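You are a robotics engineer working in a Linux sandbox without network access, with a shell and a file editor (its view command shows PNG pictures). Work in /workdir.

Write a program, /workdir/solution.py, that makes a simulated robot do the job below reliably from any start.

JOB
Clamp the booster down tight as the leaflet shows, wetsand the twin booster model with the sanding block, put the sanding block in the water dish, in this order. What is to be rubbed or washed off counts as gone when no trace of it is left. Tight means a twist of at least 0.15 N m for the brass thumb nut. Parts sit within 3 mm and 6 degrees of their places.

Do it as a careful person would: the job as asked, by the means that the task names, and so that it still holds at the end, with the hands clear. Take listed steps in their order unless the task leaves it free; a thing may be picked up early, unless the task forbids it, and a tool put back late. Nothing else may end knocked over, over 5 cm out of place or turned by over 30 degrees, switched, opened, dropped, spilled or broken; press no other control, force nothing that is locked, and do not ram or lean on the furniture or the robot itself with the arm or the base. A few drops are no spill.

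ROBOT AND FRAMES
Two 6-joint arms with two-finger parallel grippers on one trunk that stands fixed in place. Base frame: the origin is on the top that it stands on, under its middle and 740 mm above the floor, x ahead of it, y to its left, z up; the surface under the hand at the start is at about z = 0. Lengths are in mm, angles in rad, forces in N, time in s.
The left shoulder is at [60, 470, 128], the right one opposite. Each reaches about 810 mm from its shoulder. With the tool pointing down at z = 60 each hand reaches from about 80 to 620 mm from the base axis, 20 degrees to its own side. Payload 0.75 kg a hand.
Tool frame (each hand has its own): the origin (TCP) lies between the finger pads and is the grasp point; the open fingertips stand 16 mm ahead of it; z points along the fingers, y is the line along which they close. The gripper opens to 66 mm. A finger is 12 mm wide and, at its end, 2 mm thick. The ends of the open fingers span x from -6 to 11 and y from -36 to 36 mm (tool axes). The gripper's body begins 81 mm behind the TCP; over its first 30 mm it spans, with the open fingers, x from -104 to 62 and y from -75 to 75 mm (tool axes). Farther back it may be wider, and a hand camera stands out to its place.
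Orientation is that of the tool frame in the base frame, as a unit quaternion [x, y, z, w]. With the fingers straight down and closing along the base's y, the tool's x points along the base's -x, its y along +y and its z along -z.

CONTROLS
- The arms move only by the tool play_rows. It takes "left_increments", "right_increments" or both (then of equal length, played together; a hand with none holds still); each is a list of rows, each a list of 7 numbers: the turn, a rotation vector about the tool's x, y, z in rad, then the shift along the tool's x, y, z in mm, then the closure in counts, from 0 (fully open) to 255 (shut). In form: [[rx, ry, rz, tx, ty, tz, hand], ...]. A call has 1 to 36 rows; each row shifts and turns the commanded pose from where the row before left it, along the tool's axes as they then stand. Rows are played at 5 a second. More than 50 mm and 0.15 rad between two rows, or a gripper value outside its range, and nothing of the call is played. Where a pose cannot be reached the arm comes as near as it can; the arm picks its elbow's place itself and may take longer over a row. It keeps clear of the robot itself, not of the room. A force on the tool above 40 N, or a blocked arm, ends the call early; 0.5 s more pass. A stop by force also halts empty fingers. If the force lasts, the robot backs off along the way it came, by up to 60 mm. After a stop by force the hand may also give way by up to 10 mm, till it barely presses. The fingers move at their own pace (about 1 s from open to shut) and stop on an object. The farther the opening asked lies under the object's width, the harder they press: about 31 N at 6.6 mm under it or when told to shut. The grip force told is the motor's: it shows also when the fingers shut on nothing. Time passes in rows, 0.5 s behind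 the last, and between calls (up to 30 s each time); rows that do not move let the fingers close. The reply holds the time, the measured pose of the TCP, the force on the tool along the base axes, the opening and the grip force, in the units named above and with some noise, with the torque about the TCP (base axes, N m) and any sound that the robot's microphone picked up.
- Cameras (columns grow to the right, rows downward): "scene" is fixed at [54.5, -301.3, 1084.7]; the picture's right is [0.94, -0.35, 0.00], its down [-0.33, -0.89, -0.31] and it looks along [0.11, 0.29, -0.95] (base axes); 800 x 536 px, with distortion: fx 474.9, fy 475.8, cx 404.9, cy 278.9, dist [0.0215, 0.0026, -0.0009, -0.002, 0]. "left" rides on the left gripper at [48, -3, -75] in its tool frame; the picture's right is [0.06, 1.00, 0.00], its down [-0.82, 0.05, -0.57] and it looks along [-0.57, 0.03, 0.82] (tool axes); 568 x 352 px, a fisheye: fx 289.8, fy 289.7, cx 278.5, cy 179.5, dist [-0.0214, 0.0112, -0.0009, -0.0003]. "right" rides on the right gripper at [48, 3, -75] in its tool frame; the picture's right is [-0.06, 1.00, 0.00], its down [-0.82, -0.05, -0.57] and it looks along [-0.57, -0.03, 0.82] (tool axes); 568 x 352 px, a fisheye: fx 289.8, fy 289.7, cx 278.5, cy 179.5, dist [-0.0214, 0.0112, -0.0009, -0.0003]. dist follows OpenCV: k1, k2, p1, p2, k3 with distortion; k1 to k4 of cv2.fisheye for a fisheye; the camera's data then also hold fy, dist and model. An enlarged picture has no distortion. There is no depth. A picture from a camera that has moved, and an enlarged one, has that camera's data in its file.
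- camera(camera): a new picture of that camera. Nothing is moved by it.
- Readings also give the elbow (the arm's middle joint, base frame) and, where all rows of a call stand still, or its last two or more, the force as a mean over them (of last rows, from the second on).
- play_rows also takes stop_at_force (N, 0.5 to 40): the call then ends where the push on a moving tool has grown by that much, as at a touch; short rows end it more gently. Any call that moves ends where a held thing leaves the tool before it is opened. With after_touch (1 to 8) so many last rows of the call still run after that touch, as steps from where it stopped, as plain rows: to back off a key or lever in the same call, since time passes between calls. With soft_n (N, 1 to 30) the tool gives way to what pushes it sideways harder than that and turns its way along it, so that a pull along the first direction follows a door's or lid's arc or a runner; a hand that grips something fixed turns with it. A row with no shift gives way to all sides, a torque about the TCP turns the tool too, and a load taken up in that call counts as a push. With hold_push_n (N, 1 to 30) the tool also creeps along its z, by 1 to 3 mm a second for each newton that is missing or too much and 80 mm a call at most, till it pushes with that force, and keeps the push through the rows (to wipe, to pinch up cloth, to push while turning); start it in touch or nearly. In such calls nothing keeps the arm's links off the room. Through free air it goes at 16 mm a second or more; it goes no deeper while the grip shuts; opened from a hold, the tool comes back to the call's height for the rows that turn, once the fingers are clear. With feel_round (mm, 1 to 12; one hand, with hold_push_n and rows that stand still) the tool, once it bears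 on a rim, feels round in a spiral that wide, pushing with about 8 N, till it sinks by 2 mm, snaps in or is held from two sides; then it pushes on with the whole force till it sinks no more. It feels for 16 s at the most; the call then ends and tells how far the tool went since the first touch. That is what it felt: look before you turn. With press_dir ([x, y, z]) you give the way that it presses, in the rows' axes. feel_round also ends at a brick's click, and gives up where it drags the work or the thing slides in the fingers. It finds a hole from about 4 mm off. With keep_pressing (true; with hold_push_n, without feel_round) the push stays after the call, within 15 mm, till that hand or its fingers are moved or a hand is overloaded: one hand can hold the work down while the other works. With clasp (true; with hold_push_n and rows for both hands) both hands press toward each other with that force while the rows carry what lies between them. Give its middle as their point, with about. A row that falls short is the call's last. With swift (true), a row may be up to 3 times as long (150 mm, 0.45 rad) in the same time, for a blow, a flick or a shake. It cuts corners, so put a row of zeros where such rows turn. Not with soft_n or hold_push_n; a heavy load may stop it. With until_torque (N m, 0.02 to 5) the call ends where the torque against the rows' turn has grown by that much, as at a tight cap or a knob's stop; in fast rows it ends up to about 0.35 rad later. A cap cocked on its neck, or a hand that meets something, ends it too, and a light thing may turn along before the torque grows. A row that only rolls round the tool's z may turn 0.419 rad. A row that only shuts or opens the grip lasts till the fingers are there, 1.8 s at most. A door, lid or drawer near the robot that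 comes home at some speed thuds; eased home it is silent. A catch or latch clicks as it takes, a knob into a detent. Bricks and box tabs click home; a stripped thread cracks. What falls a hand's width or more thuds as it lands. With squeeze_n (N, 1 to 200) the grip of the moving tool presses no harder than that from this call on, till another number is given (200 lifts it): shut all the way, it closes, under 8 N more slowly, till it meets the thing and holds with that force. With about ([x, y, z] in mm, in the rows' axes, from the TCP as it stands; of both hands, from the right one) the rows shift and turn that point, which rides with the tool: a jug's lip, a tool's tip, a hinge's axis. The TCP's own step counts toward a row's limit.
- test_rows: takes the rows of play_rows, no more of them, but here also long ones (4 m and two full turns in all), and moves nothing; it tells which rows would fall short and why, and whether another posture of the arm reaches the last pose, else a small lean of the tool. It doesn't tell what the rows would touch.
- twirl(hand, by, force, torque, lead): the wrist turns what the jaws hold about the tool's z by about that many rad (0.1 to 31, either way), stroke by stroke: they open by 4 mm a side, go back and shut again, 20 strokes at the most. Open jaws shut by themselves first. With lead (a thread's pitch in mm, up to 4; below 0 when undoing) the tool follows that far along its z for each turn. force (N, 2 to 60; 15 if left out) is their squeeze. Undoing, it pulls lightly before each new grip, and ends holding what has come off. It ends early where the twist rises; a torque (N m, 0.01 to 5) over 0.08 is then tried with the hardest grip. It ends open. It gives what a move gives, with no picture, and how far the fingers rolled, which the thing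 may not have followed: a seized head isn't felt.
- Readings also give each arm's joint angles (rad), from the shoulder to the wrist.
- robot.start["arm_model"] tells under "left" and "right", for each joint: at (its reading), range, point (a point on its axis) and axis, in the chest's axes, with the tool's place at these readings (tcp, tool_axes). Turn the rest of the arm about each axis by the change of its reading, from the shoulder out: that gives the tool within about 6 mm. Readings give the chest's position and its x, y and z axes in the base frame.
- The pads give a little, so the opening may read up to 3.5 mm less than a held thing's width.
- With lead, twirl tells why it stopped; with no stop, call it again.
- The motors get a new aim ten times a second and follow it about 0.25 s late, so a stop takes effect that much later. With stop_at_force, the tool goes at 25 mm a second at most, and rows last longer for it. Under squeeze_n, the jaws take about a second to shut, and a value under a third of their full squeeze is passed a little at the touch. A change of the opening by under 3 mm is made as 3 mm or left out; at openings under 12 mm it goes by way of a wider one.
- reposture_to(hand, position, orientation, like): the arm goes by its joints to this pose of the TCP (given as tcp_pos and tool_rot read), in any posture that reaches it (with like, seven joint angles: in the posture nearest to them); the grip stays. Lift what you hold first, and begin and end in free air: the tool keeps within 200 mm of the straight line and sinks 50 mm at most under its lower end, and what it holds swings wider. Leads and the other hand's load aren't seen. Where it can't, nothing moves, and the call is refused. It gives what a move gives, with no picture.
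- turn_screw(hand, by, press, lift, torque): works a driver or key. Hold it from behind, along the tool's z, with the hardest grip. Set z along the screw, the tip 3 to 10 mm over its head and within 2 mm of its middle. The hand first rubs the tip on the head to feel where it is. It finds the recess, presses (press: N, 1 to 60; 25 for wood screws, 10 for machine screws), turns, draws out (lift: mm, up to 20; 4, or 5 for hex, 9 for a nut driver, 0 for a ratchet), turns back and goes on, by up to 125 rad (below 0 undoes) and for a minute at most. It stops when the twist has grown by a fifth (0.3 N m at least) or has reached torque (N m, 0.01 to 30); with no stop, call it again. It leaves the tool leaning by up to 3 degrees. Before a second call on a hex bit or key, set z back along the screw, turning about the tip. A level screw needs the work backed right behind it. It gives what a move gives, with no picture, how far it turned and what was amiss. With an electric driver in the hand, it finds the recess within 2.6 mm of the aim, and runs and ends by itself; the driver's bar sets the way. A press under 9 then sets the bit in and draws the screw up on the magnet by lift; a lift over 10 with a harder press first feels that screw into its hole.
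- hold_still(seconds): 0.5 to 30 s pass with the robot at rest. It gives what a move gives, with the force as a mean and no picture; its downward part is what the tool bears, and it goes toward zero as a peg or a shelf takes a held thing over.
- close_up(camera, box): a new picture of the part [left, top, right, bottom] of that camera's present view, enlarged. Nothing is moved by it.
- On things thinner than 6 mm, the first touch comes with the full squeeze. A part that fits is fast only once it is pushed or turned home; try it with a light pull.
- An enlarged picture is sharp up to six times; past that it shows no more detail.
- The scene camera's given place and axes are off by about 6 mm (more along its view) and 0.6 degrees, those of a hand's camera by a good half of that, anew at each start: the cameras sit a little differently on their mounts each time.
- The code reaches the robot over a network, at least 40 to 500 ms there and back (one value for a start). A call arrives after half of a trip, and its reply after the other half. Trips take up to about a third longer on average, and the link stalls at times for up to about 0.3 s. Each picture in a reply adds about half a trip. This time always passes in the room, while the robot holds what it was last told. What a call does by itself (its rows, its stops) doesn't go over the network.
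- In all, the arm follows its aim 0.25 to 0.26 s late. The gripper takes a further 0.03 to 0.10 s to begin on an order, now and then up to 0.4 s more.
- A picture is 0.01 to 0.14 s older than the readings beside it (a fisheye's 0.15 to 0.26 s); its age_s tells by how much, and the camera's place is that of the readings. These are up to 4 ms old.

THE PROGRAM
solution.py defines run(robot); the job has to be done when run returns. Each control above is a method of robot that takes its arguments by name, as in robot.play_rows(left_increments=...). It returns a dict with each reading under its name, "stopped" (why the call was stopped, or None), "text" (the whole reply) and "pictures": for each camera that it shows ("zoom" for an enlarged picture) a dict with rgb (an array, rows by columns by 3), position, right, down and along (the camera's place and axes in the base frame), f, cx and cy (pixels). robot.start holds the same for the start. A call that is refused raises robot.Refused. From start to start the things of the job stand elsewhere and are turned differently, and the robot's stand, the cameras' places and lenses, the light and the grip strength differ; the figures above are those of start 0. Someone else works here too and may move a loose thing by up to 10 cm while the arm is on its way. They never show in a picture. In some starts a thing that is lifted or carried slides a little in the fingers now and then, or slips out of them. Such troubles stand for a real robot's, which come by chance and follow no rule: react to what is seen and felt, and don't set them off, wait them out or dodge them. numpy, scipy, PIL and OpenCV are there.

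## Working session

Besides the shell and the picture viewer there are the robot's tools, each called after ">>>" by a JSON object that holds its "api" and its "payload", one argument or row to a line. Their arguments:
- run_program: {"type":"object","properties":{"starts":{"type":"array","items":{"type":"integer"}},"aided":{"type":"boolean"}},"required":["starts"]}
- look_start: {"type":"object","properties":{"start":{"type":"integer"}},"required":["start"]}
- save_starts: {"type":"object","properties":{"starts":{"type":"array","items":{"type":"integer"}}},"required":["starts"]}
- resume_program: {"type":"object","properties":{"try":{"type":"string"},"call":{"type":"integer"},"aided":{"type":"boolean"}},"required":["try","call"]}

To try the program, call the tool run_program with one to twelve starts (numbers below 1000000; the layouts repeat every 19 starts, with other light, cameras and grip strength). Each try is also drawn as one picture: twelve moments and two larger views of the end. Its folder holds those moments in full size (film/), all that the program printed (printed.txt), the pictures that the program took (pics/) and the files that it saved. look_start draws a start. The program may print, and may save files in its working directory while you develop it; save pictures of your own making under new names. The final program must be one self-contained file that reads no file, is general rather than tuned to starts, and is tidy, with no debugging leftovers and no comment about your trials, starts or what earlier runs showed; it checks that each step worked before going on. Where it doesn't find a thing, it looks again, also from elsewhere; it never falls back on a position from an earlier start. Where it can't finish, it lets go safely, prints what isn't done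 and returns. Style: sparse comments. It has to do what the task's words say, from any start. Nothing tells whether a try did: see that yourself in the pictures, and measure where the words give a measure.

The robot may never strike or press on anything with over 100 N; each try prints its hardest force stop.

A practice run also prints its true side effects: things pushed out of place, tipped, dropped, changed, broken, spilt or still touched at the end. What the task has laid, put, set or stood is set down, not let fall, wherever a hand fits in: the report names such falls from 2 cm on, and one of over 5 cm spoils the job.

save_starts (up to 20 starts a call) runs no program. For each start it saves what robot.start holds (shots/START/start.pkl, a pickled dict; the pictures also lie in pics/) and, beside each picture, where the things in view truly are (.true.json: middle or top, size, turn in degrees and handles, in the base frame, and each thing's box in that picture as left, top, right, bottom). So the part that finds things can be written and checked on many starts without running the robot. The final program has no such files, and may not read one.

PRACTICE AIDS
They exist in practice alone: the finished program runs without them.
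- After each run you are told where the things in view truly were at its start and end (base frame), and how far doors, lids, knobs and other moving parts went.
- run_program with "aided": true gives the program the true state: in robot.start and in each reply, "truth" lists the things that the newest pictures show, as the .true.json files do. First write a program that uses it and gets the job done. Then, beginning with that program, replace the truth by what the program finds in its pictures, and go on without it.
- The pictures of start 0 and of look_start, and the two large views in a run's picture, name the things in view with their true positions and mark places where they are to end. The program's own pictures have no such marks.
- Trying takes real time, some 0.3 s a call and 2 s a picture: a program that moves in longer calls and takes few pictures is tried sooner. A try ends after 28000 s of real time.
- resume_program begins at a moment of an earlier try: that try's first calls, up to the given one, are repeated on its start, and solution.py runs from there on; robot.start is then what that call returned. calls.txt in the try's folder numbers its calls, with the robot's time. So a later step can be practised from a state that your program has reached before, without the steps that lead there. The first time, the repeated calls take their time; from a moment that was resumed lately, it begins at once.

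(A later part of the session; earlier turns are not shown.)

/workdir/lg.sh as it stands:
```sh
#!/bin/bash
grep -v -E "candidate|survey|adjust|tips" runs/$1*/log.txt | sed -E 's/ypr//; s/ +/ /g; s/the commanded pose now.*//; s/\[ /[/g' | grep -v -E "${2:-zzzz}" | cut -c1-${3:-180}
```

```bash
cd /workdir && cat src/b_shapes.py && cat src/d_search.py | head -130
```

```text
# ---------------------------------------------------------------- the things (origin: middle of the underside)

BOARD_TOP = 8.0
PLATE_TOP = 14.0
DISH_FLOOR = 5.0
STUD_X = 95.0
STUD_TIP = 86.0
PIN_TIP = 34.0
TUBE_Y, TUBE_R = 22.5, 15.0
SADDLE_SEAT, BOOSTER_SEAT, BAR_SEAT, NUT_SEAT = PLATE_TOP, 26.9, 48.5, 70.4
GREY = (1.0, 0.5, 0.5)


def plate_shape():
    s, top = Shape().box(-130, 130, -54.9, 54.9, 0, PLATE_TOP), PLATE_TOP
    signs = list(itertools.product((-1, 1), repeat=2))
    for x in (-STUD_X, 0, STUD_X):
        tip = STUD_TIP if x else PIN_TIP
        s.lathe([(2.95, top, 1), (2.95, tip - 1, 0), (2.2, tip, 0)], shift(x), 16)
        for a, b in signs:
            s.lathe([(2.9, top, 1), (2.9, top + 4.6, 0), (1.5, top + 6, 0)], shift(x + a * 10.6, b * 33.8), 16)
    for a, b in signs:
        s.lathe([(3.9, top, 1), (3.9, top + 32.5, 0), (2, top + 34.4, 0)], shift(a * 118, b * 22.45), 16)
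    return s.done(GREY)


def saddle_shape():
    half = [(42, 0), (42, 20.9), (37, 20.9), (27.8, 11.9), (17.1, 11.9), (7.9, 20.9)]
    outline = half + [(-y, z) for y, z in half[::-1]]
    horn = [(42, 11.9), (42, 20.9), (37, 20.9), (27.8, 11.9)]
    pieces = [[(-42, 0), (42, 0), (42, 11.9), (-42, 11.9)], horn, [(-y, z) for y, z in horn], outline[4:8]]
    return Shape().prism(outline, -7, 7, pieces).rim(3.5, 20.9, 1).rim(3.5, 0, -1).done()


def bar_shape():
    half = [(37.1, 12), (37.1, 0), (42, 0), (42, 22)]
    foot = [(37.1, 0), (42, 0), (42, 12), (37.1, 12)]
    pieces = [[(-42, 12), (42, 12), (42, 22), (-42, 22)], foot, [(-y, z) for y, z in foot]]
    s = Shape().prism(half + [(-y, z) for y, z in half[::-1]], -7, 7, pieces)
    s.box(-6.3, 6.3, 13.5, 31.5, 8.4, 12, 0).box(-6.3, 6.3, -31.5, -13.5, 8.4, 12, 0)
    return s.rim(3.85, 22, 1).rim(3.85, 12, -1).done((1.0, 1.7, 1.4))


def nut_shape():
    s = Shape().lathe([(6.5, 0, 1), (6.5, 6, 0)]).lathe([(12.9, 6, 0), (13.25, 6.3, 0), (13.25, 15.2, 0), (12.9, 16, 1)])
    return s.rim(3.8, 16, 1).rim(3.3, 0, -1, 1).done()


def booster_shape():
    s = Shape()
    for y in (-TUBE_Y, TUBE_Y):
        s.lathe([(13, -111, 1), (15.1, -107.5, 0), (15.1, 97, 0), (13.2, 111.4, 1)],
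                shift(0, y, TUBE_R) @ turn(EY, np.pi / 2))
    for x in (-66, 82):
        for dx in (-6.2, 6.2):
            s.edge((x + dx, -8, 20), (x + dx, 8, 20), EZ, np.sign(dx) * EX, 2)
        s.solid(list(itertools.product((x - 6, x + 6), (-8, 8), (10, 20))))
        s.solid(list(itertools.product((x - 6, x + 6), (-2, 2), (20, 33))))
    return s.done(GREY)


def block_shape():
    half, ways = np.array([22, 13.6]), [(1, 0), (0.707, 0.707), (0, 1)]
    s = Shape().rounded([(*((half - 1.5 + np.multiply(way, radius)) * signs), z) for way in ways
                         for signs in itertools.product((-1, 1), repeat=2) for radius, z in ((1.5, 0), (1.5, 22.5), (0.6, 23.9))])
    ring = np.c_[half * [(1, 1), (-1, 1), (-1, -1), (1, -1)], [4.3] * 4]
    for a, b in zip(ring, np.roll(ring, -1, 0)):
        s.edge(a + 1.5 * unit(b - a), b - 1.5 * unit(b - a), np.cross(b - a, EZ), np.cross(b - a, EZ))
    return s.done()


def dish_shape():
    s = Shape().lathe([(49, 0, 1), (53.5, 32, 1)], sides=48, solid=False).rim(50.3, 32, 1, 1)
    ring = [rot(EZ * a * DEG) @ EX for a in range(0, 361, 30)]
    for pair in zip(ring, ring[1:]):
        s.solid([way * radius + z * EZ for way in pair for radius, z in ((46, 0), (49, 0), (50.3, 32), (53.5, 32))])
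    return s.solid([way * 49 + z * EZ for way in ring[1:] for z in (0, DISH_FLOOR)]).done((1, 1, 1))


@functools.lru_cache
def finger_shape(gap, length=97.0):
    s = Shape()
    for k in (-1, 1):
        tip = np.array([[5, 0, 16], [-5, 0, 16], [-5, 1.7, 16], [5, 1.7, 16]])
        back = tip + np.array([[6.3, 0, -30], [-9.8, 2.7, -30], [-9.8, 13.1, -30], [6.3, 13.1, -30]]) * length / 30
        tip, back = (tip + gap / 2 * EY) * [1, k, 1], (back + gap / 2 * EY) * [1, k, 1]
        normals = [np.cross(tip[(i + 1) % 4] - tip[i], back[i] - tip[i]) for i in range(4)]
        normals = [n * np.sign(n @ (tip[i] - np.vstack([tip, back]).mean(0))) for i, n in enumerate(normals)]
        for i in range(4):
            s.edge(tip[i], tip[(i + 1) % 4], normals[i], EZ, 0)
            s.edge(tip[i], back[i], normals[i - 1], normals[i], 0)
        s.solid(np.vstack([tip, back]))
    return s.done(GREY)


SHAPES = {
    "plate": plate_shape(),
    "saddle": saddle_shape(),
    "bar": bar_shape(),
    "nut": nut_shape(),
    "booster": booster_shape(),
    "block": block_shape(),
    "dish": dish_shape(),
    "board": Shape().box(-400, 400, -160, 160, 0, BOARD_TOP).done(),
}



def edge_maps(rgb, gains, zoom):
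    """How clear an edge of each of eight directions lies at or next to each pixel of the resized picture."""
    small = cv2.resize(rgb, None, fx=zoom, fy=zoom, interpolation=cv2.INTER_AREA if zoom < 1 else cv2.INTER_LINEAR)
    tone = tones(cv2.GaussianBlur(small.astype(np.float32), (0, 0), 0.7)) * gains
    gx, gy = (cv2.Sobel(tone, cv2.CV_32F, *d, ksize=3, scale=0.25) for d in ((1, 0), (0, 1)))
    xx, xy, yy = (gx * gx).sum(2), (gx * gy).sum(2), (gy * gy).sum(2)
    angles = np.arange(8, dtype=np.float32) * np.pi / 8
    steps = [np.sqrt(np.abs(c * c * xx + 2 * c * s * xy + s * s * yy)) for c, s in zip(np.cos(angles), np.sin(angles))]
    maps = []
    for k in range(8):
        strength = np.maximum(steps[k] - steps[k - 4] - 0.012, 0) ** 2
        maps.append(cv2.GaussianBlur(strength / (strength + 0.07 ** 2), (0, 0), 0.6))
    return np.pad(maps, ((0, 0), (1, 1), (1, 1)))


def edge_ways(across):
    return np.round(np.arctan2(across[:, 1], across[:, 0]) * 8 / np.pi).astype(int) % 8


def sweep(view, shape, starts, mm, keep=4):
    """The best matches among level shifts of the poses in starts, by up to mm."""
    step = max(1.3, mm / 24)
    zoom = min(1.5 / (step * view.scale(starts[0][:3, 3])), 1.0)
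    line = np.arange(-(mm // step), mm // step + 1) * step
    shifts = np.stack(np.meshgrid(line, line, 0.0), -1).reshape(-1, 3)
    corners = shifts[[0, len(line) - 1, -len(line), -1], None]
    span = view.pixels(np.vstack([apply(T, shape.points) for T in starts]) + corners).reshape(-1, 2)
    low = np.clip(span.min(0) - 12, 0, view.size - 24).astype(int)
    high = np.clip(span.max(0) + 12, low + 24, view.size).astype(int)
    maps = edge_maps(view.rgb[low[1]:high[1], low[0]:high[0]], shape.gains, zoom)
    found = []
    for T in starts:
        P, tangent, weight = edge_points(view, shape, T, 150)
        if len(P) < 12:
            continue
        way = edge_ways(edge_frames(view, T, P, tangent)[2])
        uv = np.round((view.pixels(apply(T, P) + shifts[:, None]) - low + 0.5) * zoom + 0.5).astype(int)
        uv = np.clip(uv, 0, np.array(maps.shape[:0:-1]) - 1)
        score = (maps[way, uv[..., 1], uv[..., 0]] @ weight / weight.sum()).reshape(len(line), -1)
        peaks = np.flatnonzero(score == ndimage.maximum_filter(score, 5))
        found += [(score.flat[i], moved(T, shifts[i])) for i in peaks[np.argsort(-score.flat[peaks])[:keep]]]
    return [T for _, T in sorted(found, key=lambda item: -item[0])[:keep]]


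def turned(T, degrees, step=3.0):
    """T turned about the vertical in steps, by up to so many degrees either way."""
    count = int(np.ceil(degrees / step))
    return [nudged(T, np.r_[0, 0, 0, 0, 0, k * step * DEG]) for k in sorted(range(-count, count + 1), key=abs)]


def best_fit(view, shape, starts, prior, anchor=None, shakes=4):
    """The best edge fit from the starts, and from poses scattered round the leader."""
    px = view.scale(starts[0][:3, 3])
    reaches = [int(np.clip(mm * px, least, 22)) for mm, least in ((4, 6), (2, 4), (1, 3), (0.6, 3))]
    fits = [(fit_edges(view, shape, T, prior, reaches, anchor), T) for T in starts]
    best, start = max(fits, key=lambda item: item[0].score)
    noise = np.random.default_rng(0)
    spread = np.minimum(np.sqrt(np.diag(np.linalg.inv(prior))), [1.5, 1.5, 2.5, 0.06, 0.06, 0.03])
    for _ in range(shakes):
        fit = fit_edges(view, shape, nudged(best.T, noise.normal(0, spread)), prior, reaches[1:],
                        start if anchor is None else anchor)
        best = max(best, fit, key=lambda item: item.score)
    return best


def overhead(views, low=(0, -590), high=(600, 510), px=1.5):
    """Pictures taken from one place, joined as if the camera had looked straight down on the top."""
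    eye = views[0].T[:3, 3]
    xs, ys = np.arange(low[0] + 1.5 / px, high[0], 4 / px), np.arange(high[1] - 1.5 / px, low[1], -4 / px)
    ground = np.stack([*np.meshgrid(xs, ys), np.zeros((len(ys), len(xs)))], -1)
    rgb, depth = np.zeros((4 * len(ys), 4 * len(xs), 3), np.uint8), np.zeros((4 * len(ys), 4 * len(xs)), np.float32)
    for view in views:
        uv = cv2.resize(view.pixels(ground).astype(np.float32), None, fx=4, fy=4)
        margin = np.minimum(uv, view.size.astype(np.float32) - 1 - uv).min(-1)
        rgb[margin > depth] = sample(view.rgb, uv)[margin > depth]
        depth = np.maximum(depth, margin)
    rgb[depth == 0] = rgb[depth > 0].mean(0)
    return View(dict(rgb=rgb, position=eye, right=EX, down=-EY, along=-EZ, f=px * eye[2],
                     cx=(eye[0] - low[0]) * px, cy=(high[1] - eye[1]) * px))


def mosaic(lens, close_up):
    """What a camera sees of the top, joined from enlarged parts of its view."""
    grid = np.stack(np.meshgrid(np.arange(20, 561, 20), np.arange(-540, 461, 20), 10.0), -1).reshape(-1, 3)
    grid = grid[lens.inside(lens.pixels(grid)) & ~lens.hidden(grid)]
    uv, tile = lens.pixels(grid), lens.size * lens.scale(grid.mean(0)) / 1.7
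    corner = (uv.min(0) + uv.max(0) - np.ceil(np.ptp(uv, axis=0) / tile) * tile) / 2
    return overhead([close_up(corner + cell * tile - 4, corner + (cell + 1) * tile + 4)
                     for cell in np.unique((uv - corner) // tile, axis=0)])


def scan(view, shape, starts, step, bonus, keep):
    """The best matches anywhere in an overhead view, among level shifts of the poses in starts."""
    zoom = view.T[2, 3] / (view.f[0] * step)
    maps, border = edge_maps(view.rgb, shape.gains, zoom)[:, 1:-1, 1:-1], int(norm(shape.hi - shape.lo) / step) + 20
    rows, columns = maps.shape[1:]
    maps = np.pad(maps, ((0, 0), (border, border), (border, border)))
    cell = int(view.T[2, 3] * (0.1 + 0.03 * step) / step)
    score, choice = np.zeros((rows, columns), np.float32), np.zeros((rows, columns), int)

    def place(row, column):
        return view.under((np.array([column, row]) + 0.5) / zoom - 0.5, 0.0)

    for r, c in itertools.product(range(0, rows, cell), range(0, columns, cell)):
        best, chosen = score[r:r + cell, c:c + cell], choice[r:r + cell, c:c + cell]
        h, w = best.shape
        windows = np.lib.stride_tricks.sliding_window_view(maps, (h, w), (1, 2))
        for i, start in enumerate(starts):
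            T = moved(start, place(r + h // 2, c + w // 2))
            P, tangent, weight = edge_points(view, shape, T, 100, cut=False)
            uv, _, across = edge_frames(view, T, P, tangent)
            u, v = np.round((uv + 0.5) * zoom - 0.5).astype(int).T + border - [[w // 2], [h // 2]]
            seen = windows[edge_ways(across), v.clip(0, windows.shape[1] - 1), u.clip(0, windows.shape[2] - 1)]
            ways = (tangent[:, :2].T ** 2 * weight).astype(np.float32)
            here = np.sqrt(np.tensordot(ways / ways.sum(1, keepdims=True), seen, 1).prod(0))
            chosen[here > best], best[here > best] = i, here[here > best]
    score += cv2.resize(bonus, (columns, rows))
    peaks = np.argwhere(score == ndimage.maximum_filter(score, int(min(shape.hi - shape.lo) / step) * 2 + 1))
    return [moved(starts[choice[r, c]], place(r, c)) for r, c in sorted(peaks, key=lambda p: -score[p[0], p[1]])[:keep]]
```

```bash
cd /workdir && head -c 5000 runs/043_start115/log.txt; echo ......; cat runs/043_start115/printed.txt | head -20; ls runs/043_start115 runs/043_start115/pics | head -40
```

```text
[16] board [364.5 -82.6   6.1] ypr[89.6  0.3 -0. ] 0.49
[16]   candidate plate [ 284.3 -165.5    3.8] ypr[ 0.3 -1.  -0.7] 0.82 0.72 0.96 0.5
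[16]   candidate plate [458.3 198.9   3.3] ypr[88.9  1.5 -1.1] 0.2 0.11 0.95 0.5
[16]   candidate plate [262.6  25.3   8.2] ypr[ 91.2  -3.6 -11.4] 0.25 0.1 0.98 0.5
[16] survey 0 [('plate', [283.0, -166.0, 49.0], 1.0)]
[23] fit plate 0.83/0.83 [ 280.  -151.7   10.7] ypr[-0.7 -2.9 -1.1] moved [-3.2 14.6  4.8]
[23] adjust [-0.2 -0.2 -0.1  2.6  0.8 -1.1] plate [ 269.9 -151.1    7.9] ypr[-0.6 -0.2 -0.1] rms 0.08
[27] fit plate 0.84/0.83 [ 266.4 -142.5   11.8] ypr[-0.5  0.4  0.1] moved [-3.5  8.5  3.9]
[27] adjust [-0.1  0.  -0.2  2.5  0.1 -2.8] plate [ 270.8 -145.6    7.7] ypr[ 1.3 -0.5  0.5] rms 0.46
[31] fit plate 0.81/0.86 [ 270.8 -144.2    6. ] ypr[ 1.5 -0.4  0.7] moved [ 0.   1.4 -1.7]
[31] adjust [-0.   0.1 -0.4  2.4  0.4 -2.7] plate [ 270.1 -145.5    7.7] ypr[ 1.4 -0.4  0.4] rms 0.73
[35] fit plate 0.78/0.64 [ 271.5 -142.9    7.7] ypr[ 1.6 -0.2 -0. ] moved [ 1.3  2.5 -0.1]
[35] adjust [ 0.  -0.1 -0.2  2.1  0.2 -2.7] plate [ 271.4 -146.3    7.5] ypr[ 1.5 -0.7  0.2] rms 1.05
[39] fit plate 0.61/0.61 [ 271.3 -147.7    7.7] ypr[ 1.4 -0.8  0.4] moved [-0.2 -1.4  0.2]
[39] adjust [ 0.  -0.2 -0.   2.2  0.  -2.8] plate [ 271.4 -146.4    7.3] ypr[ 1.5 -0.8  0.3] rms 1.02
[39] tips [[7.8, 2.3, -3.3], [7.8, 2.3, -3.4], [7.8, 2.3, -3.4], [7.8, 2.3, -3.4], [7.8, 2.2, -3.3]]
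[46] fit plate 0.61/0.63 [ 258.5 -151.    11.6] ypr[-3.5  0.5 -1.1] moved [-12.9  -4.6   4.3]
[46] adjust [-0.4 -0.1 -0.1  2.1  0.1 -2.7] plate [ 273.5 -148.     7. ] ypr[ 1.1 -0.7  0.2] rms 0.95
[50] fit plate 0.68/0.62 [ 271.3 -150.5    9.5] ypr[ 1.1 -0.3 -0.3] moved [-2.3 -2.6  2.5]
[50] adjust [-0.5 -0.1 -0.1  2.1  0.1 -2.8] plate [ 274.6 -148.8    7.1] ypr[ 1.  -0.8  0.2] rms 0.9
[54] fit plate 0.63/0.62 [ 274.  -151.1    5.1] ypr[ 1.1 -0.7 -0.3] moved [-0.7 -2.3 -2. ]
[54] adjust [-0.6 -0.  -0.1  2.1  0.2 -2.8] plate [ 274.9 -149.6    6.8] ypr[ 0.9 -0.7  0.1] rms 0.91
[58] fit plate 0.59/0.74 [ 278.  -150.8    5.7] ypr[ 0.8 -0.8 -0.2] moved [ 3.1 -1.2 -1.1]
[58] adjust [-0.8  0.1 -0.2  2.   0.3 -2.8] plate [ 276.5 -151.2    6.6] ypr[ 0.7 -0.7 -0.1] rms 0.99
[62] fit plate 0.53/0.76 [ 276.5 -150.3    7.9] ypr[ 0.6 -0.6  0.4] moved [0.  0.9 1.3]
[62] adjust [-0.9  0.1 -0.2  2.   0.3 -2.8] plate [ 276.7 -151.4    6.5] ypr[ 0.7 -0.7 -0.1] rms 0.96
[62] tips [[5.9, -0.6, -4.3], [5.9, -0.6, -4.2], [6.0, -0.6, -4.2], [5.9, -0.6, -4.2], [6.0, -0.5, -4.2]]
[74]   candidate booster [419.3 205.7  15.3] ypr[-89.    1.3  -1.8] 0.69 0.37 0.94 0.5
[74]   candidate booster [418.4 340.8  16.7] ypr[-91.7  -1.7  -2.4] 0.25 0.18 0.95 0.5
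[74]   candidate booster [206.7 265.8   5.8] ypr[-61.9   1.7   1. ] 0.09 0.04 0.94 0.5
[74]   candidate dish [ 262.7 -383.2    3. ] ypr[-2.2 -0.  -0.8] 0.24 0.15 1.0 0.5
[74]   candidate dish [212.4 470.5  -1.3] ypr[-0.1  0.4 -4.3] 0.1 0.03 0.72 0.5
[74]   candidate dish [247.6 253.1  10.7] ypr[-0.8 -5.3  0.5] 0.16 0.11 1.0 0.5
[74]   candidate saddle [266.7 173.8   5.3] ypr[91.5  1.1 -0.8] 0.8 0.74 1.0 0.66
[74]   candidate saddle [243.3  97.8   5.8] ypr[132.9   1.5   0.2] 0.72 0.69 1.0 0.65
[74]   candidate saddle [272.4 241.    8.2] ypr[27.4 -0.3  0.3] 0.8 0.66 1.0 0.63
[74]   candidate saddle [331.  463.9   0.1] ypr[90.3  1.7 -3.6] 0.3 0.15 1.0 0.54
[74]   candidate saddle [250.5 353.2   1.9] ypr[ 37.7 -12.9  -9.9] 0.8 0.65 1.0 0.01
[74]   candidate saddle [241.9 172.9   2.9] ypr[ 96.2 -11.8  -6.3] 0.26 0.2 1.0 0.38
[74]   candidate saddle [294.4 199.2   6.5] ypr[27.1 -0.2 -1.4] 0.34 0.11 1.0 0.58
[74]   candidate block [486.7   1.7  15.6] ypr[86.3  3.  -3.1] 0.26 0.11 1.0 0.28
[74]   candidate block [ 432.6 -402.1    3.5] ypr[109.6  -0.   -5.8] 0.22 0.08 1.0 0.32
[74]   candidate block [170.6 223.6  -0.6] ypr[ 55.1   7.9 -14. ] 0.38 0.18 1.0 0.31
[74]   candidate block [353.1 383.9   0.8] ypr[ 27.7  -6.3 -15.4] 0.44 0.28 1.0 0.13
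[74]   candidate block [304.9 469.    6.1] ypr[ 0.4  3.7 -1.9] 0.32 0.18 1.0 0.05
[74]   candidate nut [475.3  18.8  17.8] ypr[ 1.7 -5.  -6.6] 0.54 0.5 0.83 0.44
[74]   candidate nut [ 425.3 -384.4    5.2] ypr[-0.9 -0.6 -0.4] 0.38 0.27 0.86 0.32
[74]   candidate nut [ 427.7 -390.8   24.1] ypr[ 178.7    0.3 -179.2] 0.33 0.21 0.92 0.3
[74]   candidate nut [281.9 327.6  -4.6] ypr[-140.5  -79.3  178.6] 0.53 0.27 0.91 0.16
[74]   candidate nut [291.6 466.4   3. ] ypr[-2.  17.8 -9.1] 0.31 0.18 0.81 0.03
[74]   candidate nut [179.8 239.9  10.3] ypr[167.1 -73.8 169.9] 0.42 0.39 0.91 0.23
[74]   candidate bar [250.5 352.4  -0.5] ypr[ 37.3 -10.1  -9.8] 0.86 0.71 0.67 0.67
[74]   candidate bar [156.6 216.   -2.2] ypr[147.9   1.8  -0.6] 0.78 0.54 0.76 0.75
[74]   candidate bar [234.8 109.5  10.6] ypr[127.5  -1.1   6.2] 0.35 0.3 0.8 0.19
[74]   candidate bar [209.5 312.3   0.7] ypr[ -0.  -12.9  -0.1] 0.53 0.47 0.67 0.53
[74]   candidate bar [267.8 171.9   2.5] ypr[92.2  3.2 -2.3] 0.38 0.31 0.79 0.1
[74]   candidate bar [227.6 382.4  -0.9] ypr[ 37.5 -10.2  -0.1] 0.4 0.01 0......
fitting a saddle: the left arm does not reach there
fitting a saddle: the left arm does not reach there
fitting a saddle: the left arm does not reach there
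fitting a saddle: the left arm does not reach there
fitting a saddle: the left arm does not reach there
fitting a saddle: the left arm does not reach there
fitting a saddle: the left arm does not reach there
Not done: fitting a saddle; fitting a saddle; fitting a saddle; fitting a booster; fitting a bar; fitting a bar; fitting a nut; fitting a nut; sanding; putting the block in the dish
runs/043_start115:
calls.txt
film
film.png
fits.pkl
log.txt
pics
printed.txt
solution.py

runs/043_start115/pics:
000_left.json
000_left.png
000_right.json
000_right.png
000_scene.json
000_scene.png
011_zoom.json
011_zoom.png
012_zoom.json
012_zoom.png
013_zoom.json
013_zoom.png
014_zoom.json
014_zoom.png
015_zoom.json
015_zoom.png
016_zoom.json
016_zoom.png
017_zoom.json
017_zoom.png
018_zoom.json
018_zoom.png
028_zoom.json
028_zoom.png
033_zoom.json
033_zoom.png
038_zoom.json
038_zoom.png
043_zoom.json
```

```bash
cd /workdir && grep -E "survey|MISHAP" runs/043_start115/log.txt | cut -c1-420 | head -40; sed -n 60,140p runs/043_start115/calls.txt | cut -c1-160
```

```text
[16] survey 0 [('plate', [283.0, -166.0, 49.0], 1.0)]
[74] survey 1 [('plate', [276.0, -151.0, 49.0], 1.0), ('booster', [424.0, 202.0, 27.0], 1.0), ('saddle', [266.0, 176.0, 18.0], 1.0), ('saddle', [273.0, 240.0, 18.0], 1.0), ('saddle', [243.0, 99.0, 18.0], 1.0), ('bar', [244.0, 354.0, 22.0], 0.97), ('bar', [156.0, 218.0, 12.0], 1.0)]
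[91] survey 2 [('plate', [276.0, -151.0, 49.0], 1.0), ('booster', [424.0, 202.0, 27.0], 1.0), ('saddle', [266.0, 176.0, 18.0], 1.0), ('saddle', [273.0, 240.0, 18.0], 1.0), ('saddle', [243.0, 99.0, 18.0], 1.0), ('bar', [244.0, 354.0, 22.0], 0.97), ('bar', [156.0, 218.0, 12.0], 1.0), ('dish', [261.0, -376.0, 23.0], 1.0), ('block', [121.0, -261.0, 15.0], 0.99)]
[95] MISHAP fitting a saddle Mishap('the left arm does not reach there') 
[114] survey 1 [('plate', [276.0, -151.0, 49.0], 1.0), ('booster', [425.0, 202.0, 26.0], 1.0), ('saddle', [266.0, 175.0, 18.0], 1.0), ('saddle', [273.0, 241.0, 18.0], 1.0), ('saddle', [243.0, 99.0, 18.0], 1.0), ('bar', [244.0, 354.0, 21.0], 0.97), ('bar', [156.0, 218.0, 12.0], 1.0)]
[131] survey 2 [('plate', [276.0, -151.0, 49.0], 1.0), ('booster', [425.0, 202.0, 26.0], 1.0), ('saddle', [266.0, 175.0, 18.0], 1.0), ('saddle', [273.0, 241.0, 18.0], 1.0), ('saddle', [243.0, 99.0, 18.0], 1.0), ('bar', [244.0, 354.0, 21.0], 0.97), ('bar', [156.0, 218.0, 12.0], 1.0), ('dish', [261.0, -376.0, 23.0], 1.0), ('block', [121.0, -261.0, 15.0], 0.99)]
[135] MISHAP fitting a saddle Mishap('the left arm does not reach there') 
[154] survey 1 [('plate', [276.0, -151.0, 49.0], 1.0), ('booster', [424.0, 203.0, 26.0], 1.0), ('saddle', [266.0, 176.0, 18.0], 1.0), ('saddle', [273.0, 241.0, 18.0], 1.0), ('saddle', [243.0, 99.0, 18.0], 1.0), ('bar', [244.0, 355.0, 20.0], 0.98), ('bar', [156.0, 218.0, 12.0], 1.0)]
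[171] survey 2 [('plate', [276.0, -151.0, 49.0], 1.0), ('booster', [424.0, 203.0, 26.0], 1.0), ('saddle', [266.0, 176.0, 18.0], 1.0), ('saddle', [273.0, 241.0, 18.0], 1.0), ('saddle', [243.0, 99.0, 18.0], 1.0), ('bar', [244.0, 355.0, 20.0], 0.98), ('bar', [156.0, 218.0, 12.0], 1.0), ('dish', [261.0, -376.0, 23.0], 1.0), ('block', [121.0, -261.0, 15.0], 0.99)]
[175] MISHAP fitting a saddle Mishap('the left arm does not reach there') 
[194] survey 1 [('plate', [276.0, -151.0, 49.0], 1.0), ('booster', [425.0, 202.0, 26.0], 1.0), ('saddle', [266.0, 175.0, 18.0], 1.0), ('saddle', [273.0, 240.0, 18.0], 1.0), ('saddle', [243.0, 99.0, 18.0], 1.0), ('bar', [244.0, 354.0, 21.0], 0.97), ('bar', [156.0, 218.0, 12.0], 1.0)]
[211] survey 2 [('plate', [276.0, -151.0, 49.0], 1.0), ('booster', [425.0, 202.0, 26.0], 1.0), ('saddle', [266.0, 175.0, 18.0], 1.0), ('saddle', [273.0, 240.0, 18.0], 1.0), ('saddle', [243.0, 99.0, 18.0], 1.0), ('bar', [244.0, 354.0, 21.0], 0.97), ('bar', [156.0, 218.0, 12.0], 1.0), ('dish', [261.0, -376.0, 23.0], 1.0), ('block', [121.0, -261.0, 15.0], 0.99)]
[215] MISHAP fitting a saddle Mishap('the left arm does not reach there') 
[234] survey 1 [('plate', [276.0, -151.0, 49.0], 1.0), ('booster', [424.0, 203.0, 27.0], 1.0), ('saddle', [265.0, 176.0, 18.0], 1.0), ('saddle', [273.0, 241.0, 18.0], 1.0), ('saddle', [243.0, 99.0, 18.0], 1.0), ('bar', [244.0, 355.0, 20.0], 0.97), ('bar', [156.0, 218.0, 12.0], 1.0)]
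[251] survey 2 [('plate', [276.0, -151.0, 49.0], 1.0), ('booster', [424.0, 203.0, 27.0], 1.0), ('saddle', [265.0, 176.0, 18.0], 1.0), ('saddle', [273.0, 241.0, 18.0], 1.0), ('saddle', [243.0, 99.0, 18.0], 1.0), ('bar', [244.0, 355.0, 20.0], 0.97), ('bar', [156.0, 218.0, 12.0], 1.0), ('dish', [261.0, -376.0, 23.0], 1.0), ('block', [121.0, -261.0, 15.0], 0.99)]
[255] MISHAP fitting a saddle Mishap('the left arm does not reach there') 
[274] survey 1 [('plate', [276.0, -151.0, 49.0], 1.0), ('booster', [424.0, 202.0, 26.0], 1.0), ('saddle', [266.0, 175.0, 18.0], 1.0), ('saddle', [273.0, 240.0, 18.0], 1.0), ('saddle', [242.0, 99.0, 18.0], 1.0), ('bar', [244.0, 354.0, 21.0], 0.97), ('bar', [156.0, 218.0, 12.0], 1.0)]
[291] survey 2 [('plate', [276.0, -151.0, 49.0], 1.0), ('booster', [424.0, 202.0, 26.0], 1.0), ('saddle', [266.0, 175.0, 18.0], 1.0), ('saddle', [273.0, 240.0, 18.0], 1.0), ('saddle', [242.0, 99.0, 18.0], 1.0), ('bar', [244.0, 354.0, 21.0], 0.97), ('bar', [156.0, 218.0, 12.0], 1.0), ('dish', [261.0, -376.0, 23.0], 1.0), ('block', [121.0, -261.0, 15.0], 0.99)]
[295] MISHAP fitting a saddle Mishap('the left arm does not reach there') 
[314] survey 1 [('plate', [276.0, -151.0, 49.0], 1.0), ('booster', [424.0, 203.0, 26.0], 1.0), ('saddle', [265.0, 176.0, 18.0], 1.0), ('saddle', [273.0, 241.0, 18.0], 1.0), ('saddle', [242.0, 99.0, 18.0], 1.0), ('bar', [243.0, 355.0, 22.0], 0.97), ('bar', [156.0, 218.0, 12.0], 1.0)]
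[331] survey 2 [('plate', [276.0, -151.0, 49.0], 1.0), ('booster', [424.0, 203.0, 26.0], 1.0), ('saddle', [265.0, 176.0, 18.0], 1.0), ('saddle', [273.0, 241.0, 18.0], 1.0), ('saddle', [242.0, 99.0, 18.0], 1.0), ('bar', [243.0, 355.0, 22.0], 0.97), ('bar', [156.0, 218.0, 12.0], 1.0), ('dish', [261.0, -376.0, 23.0], 1.0), ('block', [121.0, -261.0, 15.0], 0.99)]
[335] MISHAP fitting a saddle Mishap('the left arm does not reach there') 
60 101.3 s play_rows
61 102.4 s play_rows
62 102.6 s close_up
63 104.4 s play_rows
64 105.5 s play_rows
65 110.7 s play_rows
66 111.8 s play_rows
67 112.0 s close_up
68 112.2 s close_up
69 112.5 s close_up
70 112.8 s close_up
71 113.1 s close_up
72 113.4 s close_up
73 113.7 s close_up
74 114.0 s close_up
75 145.2 s play_rows
76 147.9 s play_rows
77 149.0 s play_rows
78 149.9 s play_rows
79 151.0 s play_rows
80 153.8 s play_rows
81 154.9 s play_rows
82 155.1 s close_up
83 155.4 s close_up
84 155.7 s close_up
85 156.0 s close_up
86 156.3 s close_up
87 156.6 s close_up
88 156.8 s close_up
89 157.1 s close_up
90 157.4 s close_up
91 157.7 s close_up
92 171.6 s play_rows
93 174.3 s play_rows
94 175.4 s play_rows
95 176.4 s play_rows
96 177.3 s play_rows
97 178.4 s play_rows
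98 179.3 s play_rows
99 180.4 s play_rows
100 181.3 s play_rows
101 182.4 s play_rows
102 185.1 s play_rows
103 186.2 s play_rows
104 186.4 s close_up
105 186.8 s close_up
106 187.1 s close_up
107 187.4 s close_up
108 187.7 s close_up
109 187.9 s close_up
110 188.2 s close_up
111 188.5 s close_up
112 188.8 s close_up
113 189.1 s close_up
114 189.4 s close_up
115 220.5 s play_rows
116 223.3 s play_rows
117 224.4 s play_rows
118 225.3 s play_rows
119 226.4 s play_rows
120 229.3 s play_rows
121 230.4 s play_rows
122 230.6 s close_up
123 230.9 s close_up
124 231.2 s close_up
125 231.5 s close_up
126 231.8 s close_up
127 232.1 s close_up
128 232.4 s close_up
129 232.7 s close_up
130 233.0 s close_up
131 233.2 s close_up
132 247.2 s play_rows
133 249.9 s play_rows
134 251.1 s play_rows
135 251.9 s play_rows
136 252.9 s play_rows
137 254.0 s play_rows
138 254.9 s play_rows
139 256.0 s play_rows
140 256.9 s play_rows
```

View /workdir/runs/043_start115/film.png

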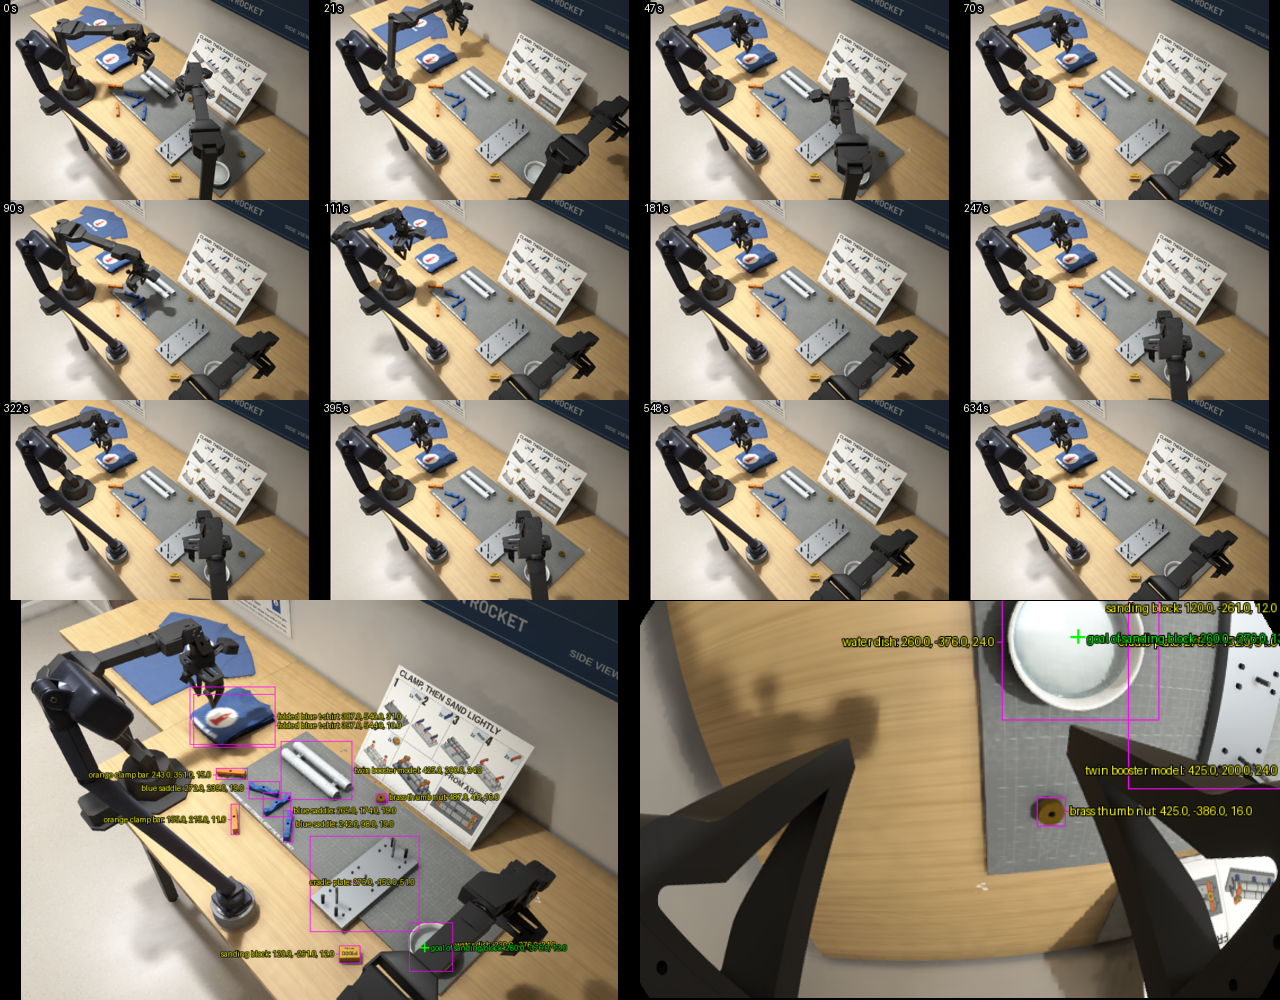

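```bash
cd /workdir && ./lg.sh 043_start222 "rub|settle|rose|opened|resynced" 230 | tail -n +12 | tail -75; cat off.py
```

```text
[225] pressed [-0.7 -0.2 2.1 0.2 -0.3 0.4]
[230] fit saddle 0.84/0.90 seat [0.5 0.1 1.1 -0.8 -0.4 0.4]
[230] CHECKPOINT fitting a saddle t 526.2 cpu 134
[230] direct saddle left 0 2.353004964843721
[238] fit saddle 0.86/1.00 [256.4 278.1 7. ] [90.6 0.1 -0.3] moved [0.4 -1.9 -0.1]
[240] fit saddle 0.89/1.00 [256.2 278.2 7.3] [90.6 0.2 -0.5] moved [-0.4 0. -0.7]
[245] l {'stop_at_force': 12} at [252.5 277.7 31. ] f [0.0, 0.1, 2.0] gap 29.5 
[247] shut 13.7 30.9 [-0.7 -0. 0.1]
[250] fit saddle 0.77/0.85 hold [-0.1 0.2 0.4 -0.2 0.4 -0.1]
[254] fit saddle 0.78/0.85 hold [-0.1 0.2 2.3 -0.1 0.3 -0. ]
[254] fit plate 0.64/0.18 [304.9 3.7 8.4] [90.7 -0.3 -0.4] moved [1.1 -0.5 -0.3]
[256] fit saddle 0.78/0.85 hold [-0.1 0.2 2.4 -0.2 0.2 -0. ]
[256] fit plate 0.66/0.22 [304.7 3.5 8.8] [90.7 -0.4 -0.5] moved [-0.2 -0.3 0.4]
[262] l {'hold_push_n': 5} at [299.9 98.1 47.5] f [-1.6, 3.0, 7.8] gap 13.7 
[262] pressed [-0.3 -0.2 0.7 -0. -0.2 0.1]
[267] fit saddle 0.84/0.90 seat [0.2 -0.6 0.4 0.3 0.5 0.1]
[267] CHECKPOINT fitting a saddle t 603.9 cpu 136
[267] direct booster left 0 3.9533333333333323
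[273] fit booster 0.65/0.51 [416.7 254.9 8.5] [-89.3 -1.1 3.3] moved [0.3 -0.3 -2.6]
[275] fit booster 0.69/0.48 [416. 255.9 7.8] [-89.4 -0.7 2.3] moved [0.4 0.6 -0.4]
[280] l {'stop_at_force': 12} at [438.2 277.6 32.9] f [1.3, -0.7, 2.6] gap 39.6 
[282] shut 29.2 30.9 [-0.6 0. -1.1]
[285] fit booster 0.68/0.40 hold [1.3 -0.6 -1.5 2.4 0.8 -0. ]
[289] fit booster 0.67/0.40 hold [-1.1 1. -2.3 -2.3 0.3 0.1]
[289] fit plate 0.44/0.20 [310.5 6.5 7.3] [90.5 -0.1 -0.1] moved [5.8 3. -1.5]
[293] fit booster 0.56/0.40 hold [-1.4 0.8 -2.5 -2. 0.6 -0.1]
[299] l {'stop_at_force': 10} at [285.3 -15.4 82.6] f [0.0, -1.4, 2.8] gap 29.0 
[305] l {'hold_push_n': 5} at [285.9 -15.1 67.5] f [-3.1, 0.9, 3.0] gap 28.9 
[305] pressed [-2. -0.8 12.8 -0.1 -0. -0. ]
[306] l {'hold_push_n': 5} at [284.2 -15.8 65.2] f [-4.8, 4.3, 2.7] gap 28.9 
[306] pressed [-3.6 -1.9 10.5 -0.2 0.1 -0.9]
[307] l {'hold_push_n': 5, 'feel_round': 4} at [284.1 -18.3 59.1] f [1.2, -4.2, 2.6] gap 28.7 the left tool went since the first touch: [-0.3, -2.4, -6.3] stopped in row 6 (left hand): it sank and bears again, or is held from two 
[307] pressed [-3.7 -4.3 4.4 -0.3 -0. -0.7]
[312] fit booster 0.52/0.48 seat [0.4 5.3 5.1 0. -0.2 -0.2]
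[316] fit plate 0.64/0.43 [304.3 4.5 8.2] [90.8 -0.2 -0.3] moved [-6.2 -2. 0.9]
[317] fit booster 0.72/0.64 seat [1.1 0.6 2.9 1.3 0.2 -0.3]
[317] CHECKPOINT fitting a booster t 713.1 cpu 140
[317] via bar left 0 [120. 80. 0.] [0. 0. 0.]
[322] fit bar 0.87/0.67 [129.1 268.3 -2.1] [128.9 3.7 0.6] moved [0.5 -2.4 -2.7]
[324] fit bar 0.86/0.61 [128.2 269.5 -1.7] [128.8 -0.6 0.5] moved [-0.1 0.8 -1.7]
[328] l {'stop_at_force': 12} at [130.4 271.2 31.8] f [-0.4, -1.0, 2.6] gap 29.6 
[329] shut 13.3 30.9 [-0.2 0.4 1.1]
[332] fit bar 0.86/0.51 hold [-0.6 0. 2.2 0.3 0.6 0. ]
[336] fit bar 0.81/0.50 hold [-0.6 0.1 2.2 0.1 0.5 0.1]
[338] l {'hold_push_n': 3} at [118.9 77.7 32.8] f [0.5, -0.4, 2.3] gap 13.3 
[338] set down, above by -0.012322589543124707
[342] direct bar right 0 1.3499999999999872
[350] fit bar 0.88/0.67 [118.1 80.3 -0.3] [-0. -1.4 0.1] moved [-1. 0.4 -0.3]
[352] fit bar 0.84/0.63 [119. 79.4 0.9] [0. -2.9 -0.3] moved [1.1 -0.7 0.9]
[359] r {'stop_at_force': 12} at [118.3 83.7 35.7] f [-0.5, 2.3, 2.2] gap 29.6 
[361] shut 13.3 30.8 [-0.2 0.8 0.6]
[364] fit bar 0.83/0.51 hold [1.3 -0. 0. -0.2 0.3 -0. ]
[368] fit bar 0.84/0.51 hold [1.6 -0. -0.2 -0.1 0.7 0.1]
[368] fit plate 0.81/0.22 [304.5 4. 9.8] [90.6 0.8 -0.5] moved [0.2 -0.5 1.6]
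[370] fit bar 0.85/0.51 hold [1.3 -0.1 0.1 -0.1 0.2 0.1]
[370] fit plate 0.81/0.21 [304.4 4.1 11. ] [90.7 0.7 -0.2] moved [-0.2 0.1 1.2]
[376] r {'hold_push_n': 5} at [300.9 -90.1 113. ] f [-1.3, -1.3, 7.7] gap 13.3 
[376] pressed [0.1 0. 21.7 0.1 -0. -0. ]
[377] r {'hold_push_n': 5} at [300.8 -90.1 112.8] f [-0.3, -0.7, 8.0] gap 13.3 
[377] pressed [0. -0. 21.5 -0. -0. -0. ]
[378] r {'hold_push_n': 5, 'feel_round': 4} at [300.5 -90.7 89.9] f [0.3, 0.7, 3.4] gap 13.3 the right tool went since the first touch: [-0.4, -0.5, -22.8] stopped in row 6 (right hand): it sank and bears again, or is held from tw
[378] pressed [-0.2 -0.3 -1.4 0.5 -0.2 0.3]
[383] fit bar 0.89/0.57 seat [0.2 -0.5 -1.3 -0.1 -0.2 0.3]
[383] CHECKPOINT fitting a bar t 857.5 cpu 149
[383] direct bar left 0 2.949999999999985
[391] fit bar 0.89/0.68 [253.6 346.5 7.2] [118.5 -2.4 1. ] moved [-1.9 -1.3 -0.5]
[393] fit bar 0.02/0.68 [255.5 344.9 6.2] [124.1 -3. 2.2] moved [1.7 -1.2 -1.8]
[393] MISHAP fitting a bar Mishap('the bar is not where it was seen') 
[472] MISHAP fitting a bar Mishap('no hand can bring the bar to its place') 
[554] MISHAP fitting a bar Mishap('no hand can bring the bar to its place') 
[636] MISHAP fitting a bar Mishap('no hand can bring the bar to its place') 
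[718] MISHAP fitting a bar Mishap('no hand can bring the bar to its place') 
[800] MISHAP fitting a bar Mishap('no hand can bring the bar to its place') 
[882] MISHAP fitting a bar Mishap('no hand can bring the bar to its place') 
[893] END t 1902.8 cpu 442
from dev import *
class Fake:
    Refused=Exception
def offline(ck):
    g=restore.__globals__;g['RESUME']=base64.b64encode(open(ck,'rb').read()).decode()
    r=Fake();r.start=pickle.load(open('shots/1/start.pkl','rb'))
    return restore(r,Sander)
```

```bash
cd /workdir && ./lg.sh 043_start117 "rub|settle|rose|opened|resynced" 230 | awk '/CHECKPOINT fitting a bar/{c++} c>=2' | head -120
```

```text
[400] CHECKPOINT fitting a bar t 767.3 cpu 68
[400] direct nut right 0 0.6404159023080265
[405] fit nut 0.71/0.81 [509.2 -152.4 11.1] [-2. -0.7 -0.3] moved [1.1 0.1 3.9]
[407] fit nut 0.68/0.80 [509.1 -152.6 10.3] [-3.8 0.5 -0.4] moved [-0. -0.2 -0.9]
[412] r {'stop_at_force': 12} at [510.3 -150.8 33.8] f [0.8, 0.1, 2.9] gap 42.6 
[414] shut 25.3 23.5 [-0.1 1.1 -0.1]
[417] fit nut 0.74/0.58 hold [-0.7 0. 0.7 -0.1 0.1 0. ]
[421] fit nut 0.70/0.58 hold [-0.7 0. 0.8 -0.1 0.1 0. ]
[421] fit plate 0.91/0.18 [315. -120.9 7.2] [7.7 -0.2 -0.1] moved [0.2 1.6 -2.6]
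[423] fit nut 0.69/0.58 hold [-0.7 -0. 0.7 0. 0. -0. ]
[423] fit plate 0.89/0.18 [315.2 -121.2 7.1] [7.7 -0.2 -0.1] moved [0.2 -0.3 -0. ]
[425] r {'hold_push_n': 5} at [220.8 -134.3 116.8] f [1.4, 0.6, 0.8] gap 25.3 
[425] pressed [-0. 0.3 17.8 0.3 -0.2 -0.2]
[426] r {'hold_push_n': 5} at [220.7 -134.7 109.6] f [-1.3, -2.1, 14.2] gap 25.3 
[426] pressed [-0.1 -0.2 10.6 0.2 -0.1 -0.2]
[427] r {'hold_push_n': 5, 'feel_round': 4} at [220.5 -133.7 108. ] f [-0.5, -1.6, 0.1] gap 25.3 the right tool went since the first touch: [-0.3, 1.0, -1.8] stopped in row 6 (right hand): it sank and bears again, or is held from 
[427] pressed [-0.1 0.8 9. 0.2 -0.6 -1. ]
[428] r {'until_torque': 0.3, 'hold_push_n': 2} at [220.5 -133.8 107.5] f [-1.2, -1.3, 6.6] gap 25.3 
[428] nut 3.0 at [220.5 -133.8 107.5] f [-1.2, -1.3, 6.6] twist 0.06 25.3
[433] r {'until_torque': 0.3, 'hold_push_n': 2} at [219.9 -132.1 102.2] f [0.3, -0.2, 6.8] gap 25.3 
[433] nut 7.7 at [219.9 -132.1 102.2] f [0.3, -0.2, 6.8] twist -0.01 25.3
[437] nut 12.5 at [220.1 -133.4 99. ] f [0.4, 0.0, -0.1] twist 0.04 25.0
[441] nut 17.3 at [220.2 -133.1 98.2] f [0.4, 2.2, -0.9] twist 0.00 25.0
[446] nut 22.1 at [220.4 -134.6 98.2] f [-0.3, -2.4, 0.1] twist 0.00 24.6
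[451] nut 26.8 at [220.5 -134.5 98.3] f [0.3, -1.2, 0.4] twist 0.08 24.6
[456] nut 31.6 at [220.2 -135.1 99.1] f [1.0, 2.3, 0.0] twist 0.02 24.6
[460] nut 33.0 at [220.9 -136.1 99.7] f [-1.0, -1.5, 0.3] twist 0.01 25.0
[461] nut 34.4 at [219.4 -135.9 99.4] f [-2.4, -2.8, 0.8] twist 0.03 25.0
[462] nut 35.8 at [219.4 -135.1 99.3] f [-0.5, -1.0, 0.4] twist 0.06 25.0
[463] nut 36.4 at [220.1 -134.9 99.2] f [-0.3, -3.1, 0.3] twist 0.01 25.0
[467] nut 37.8 at [221. -136.4 99.7] f [-1.6, -2.8, 1.8] twist 0.05 24.6
[468] nut 39.2 at [218.4 -135.5 99.6] f [-0.8, -1.8, 0.1] twist 0.22 24.6
[469] nut 39.6 at [218.2 -134.8 99.6] f [-0.6, 0.3, -0.8] twist 0.23 25.0
[472] nut 39.9 at [218.2 -134.3 99.6] f [-1.1, -0.6, 0.3] twist 0.28 25.0
[475] nut 40.2 at [216.3 -132.8 99.7] f [-1.6, 0.1, 0.1] twist 0.11 25.0
[478] r {'until_torque': 0.3} at [214.4 -129.4 100.4] f [-0.3, 0.3, 0.3] gap 0.0 stopped in row 4 (right hand): the held thing left the tool; the commanded pose is now the measured one
[478] nut 41.2 at [214.4 -129.4 100.4] f [-0.3, 0.3, 0.3] twist -0.01 0.0
[481] MISHAP fitting a nut Mishap('the nut is not between the fingers') 
[507] fit nut 0.56/0.23 [221.4 -109.3 49.4] [-171.8 0.3 -0.2] moved [0.5 24.5 -30.9]
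[507] MISHAP fitting a nut Mishap('no hand reaches the nut on its stud') 
[527] fit nut 0.56/0.25 [222.3 -109.7 49.8] [-175.2 3.3 -0.7] moved [1.5 24.1 -30.5]
[527] MISHAP fitting a nut Mishap('no hand reaches the nut on its stud') 
[572] fit nut 0.55/0.25 [222.7 -110.1 50.1] [-175.3 4.9 -0.6] moved [1.9 23.7 -30.2]
[572] MISHAP fitting a nut Mishap('no hand reaches the nut on its stud') 
[596] fit nut 0.58/0.25 [221.1 -110.3 51.2] [-170.1 -0.7 -0.4] moved [0.3 23.5 -29. ]
[596] MISHAP fitting a nut Mishap('no hand reaches the nut on its stud') 
[638] fit nut 0.54/0.20 [222.2 -110.2 50.3] [-173.9 2.9 -0. ] moved [1.4 23.6 -30. ]
[638] MISHAP fitting a nut Mishap('no hand reaches the nut on its stud') 
[662] fit nut 0.57/0.26 [222.1 -109.7 50.8] [-176.7 3.2 -0.9] moved [1.2 24.1 -29.5]
[662] MISHAP fitting a nut Mishap('no hand reaches the nut on its stud') 
[677] END t 1282.2 cpu 151
```

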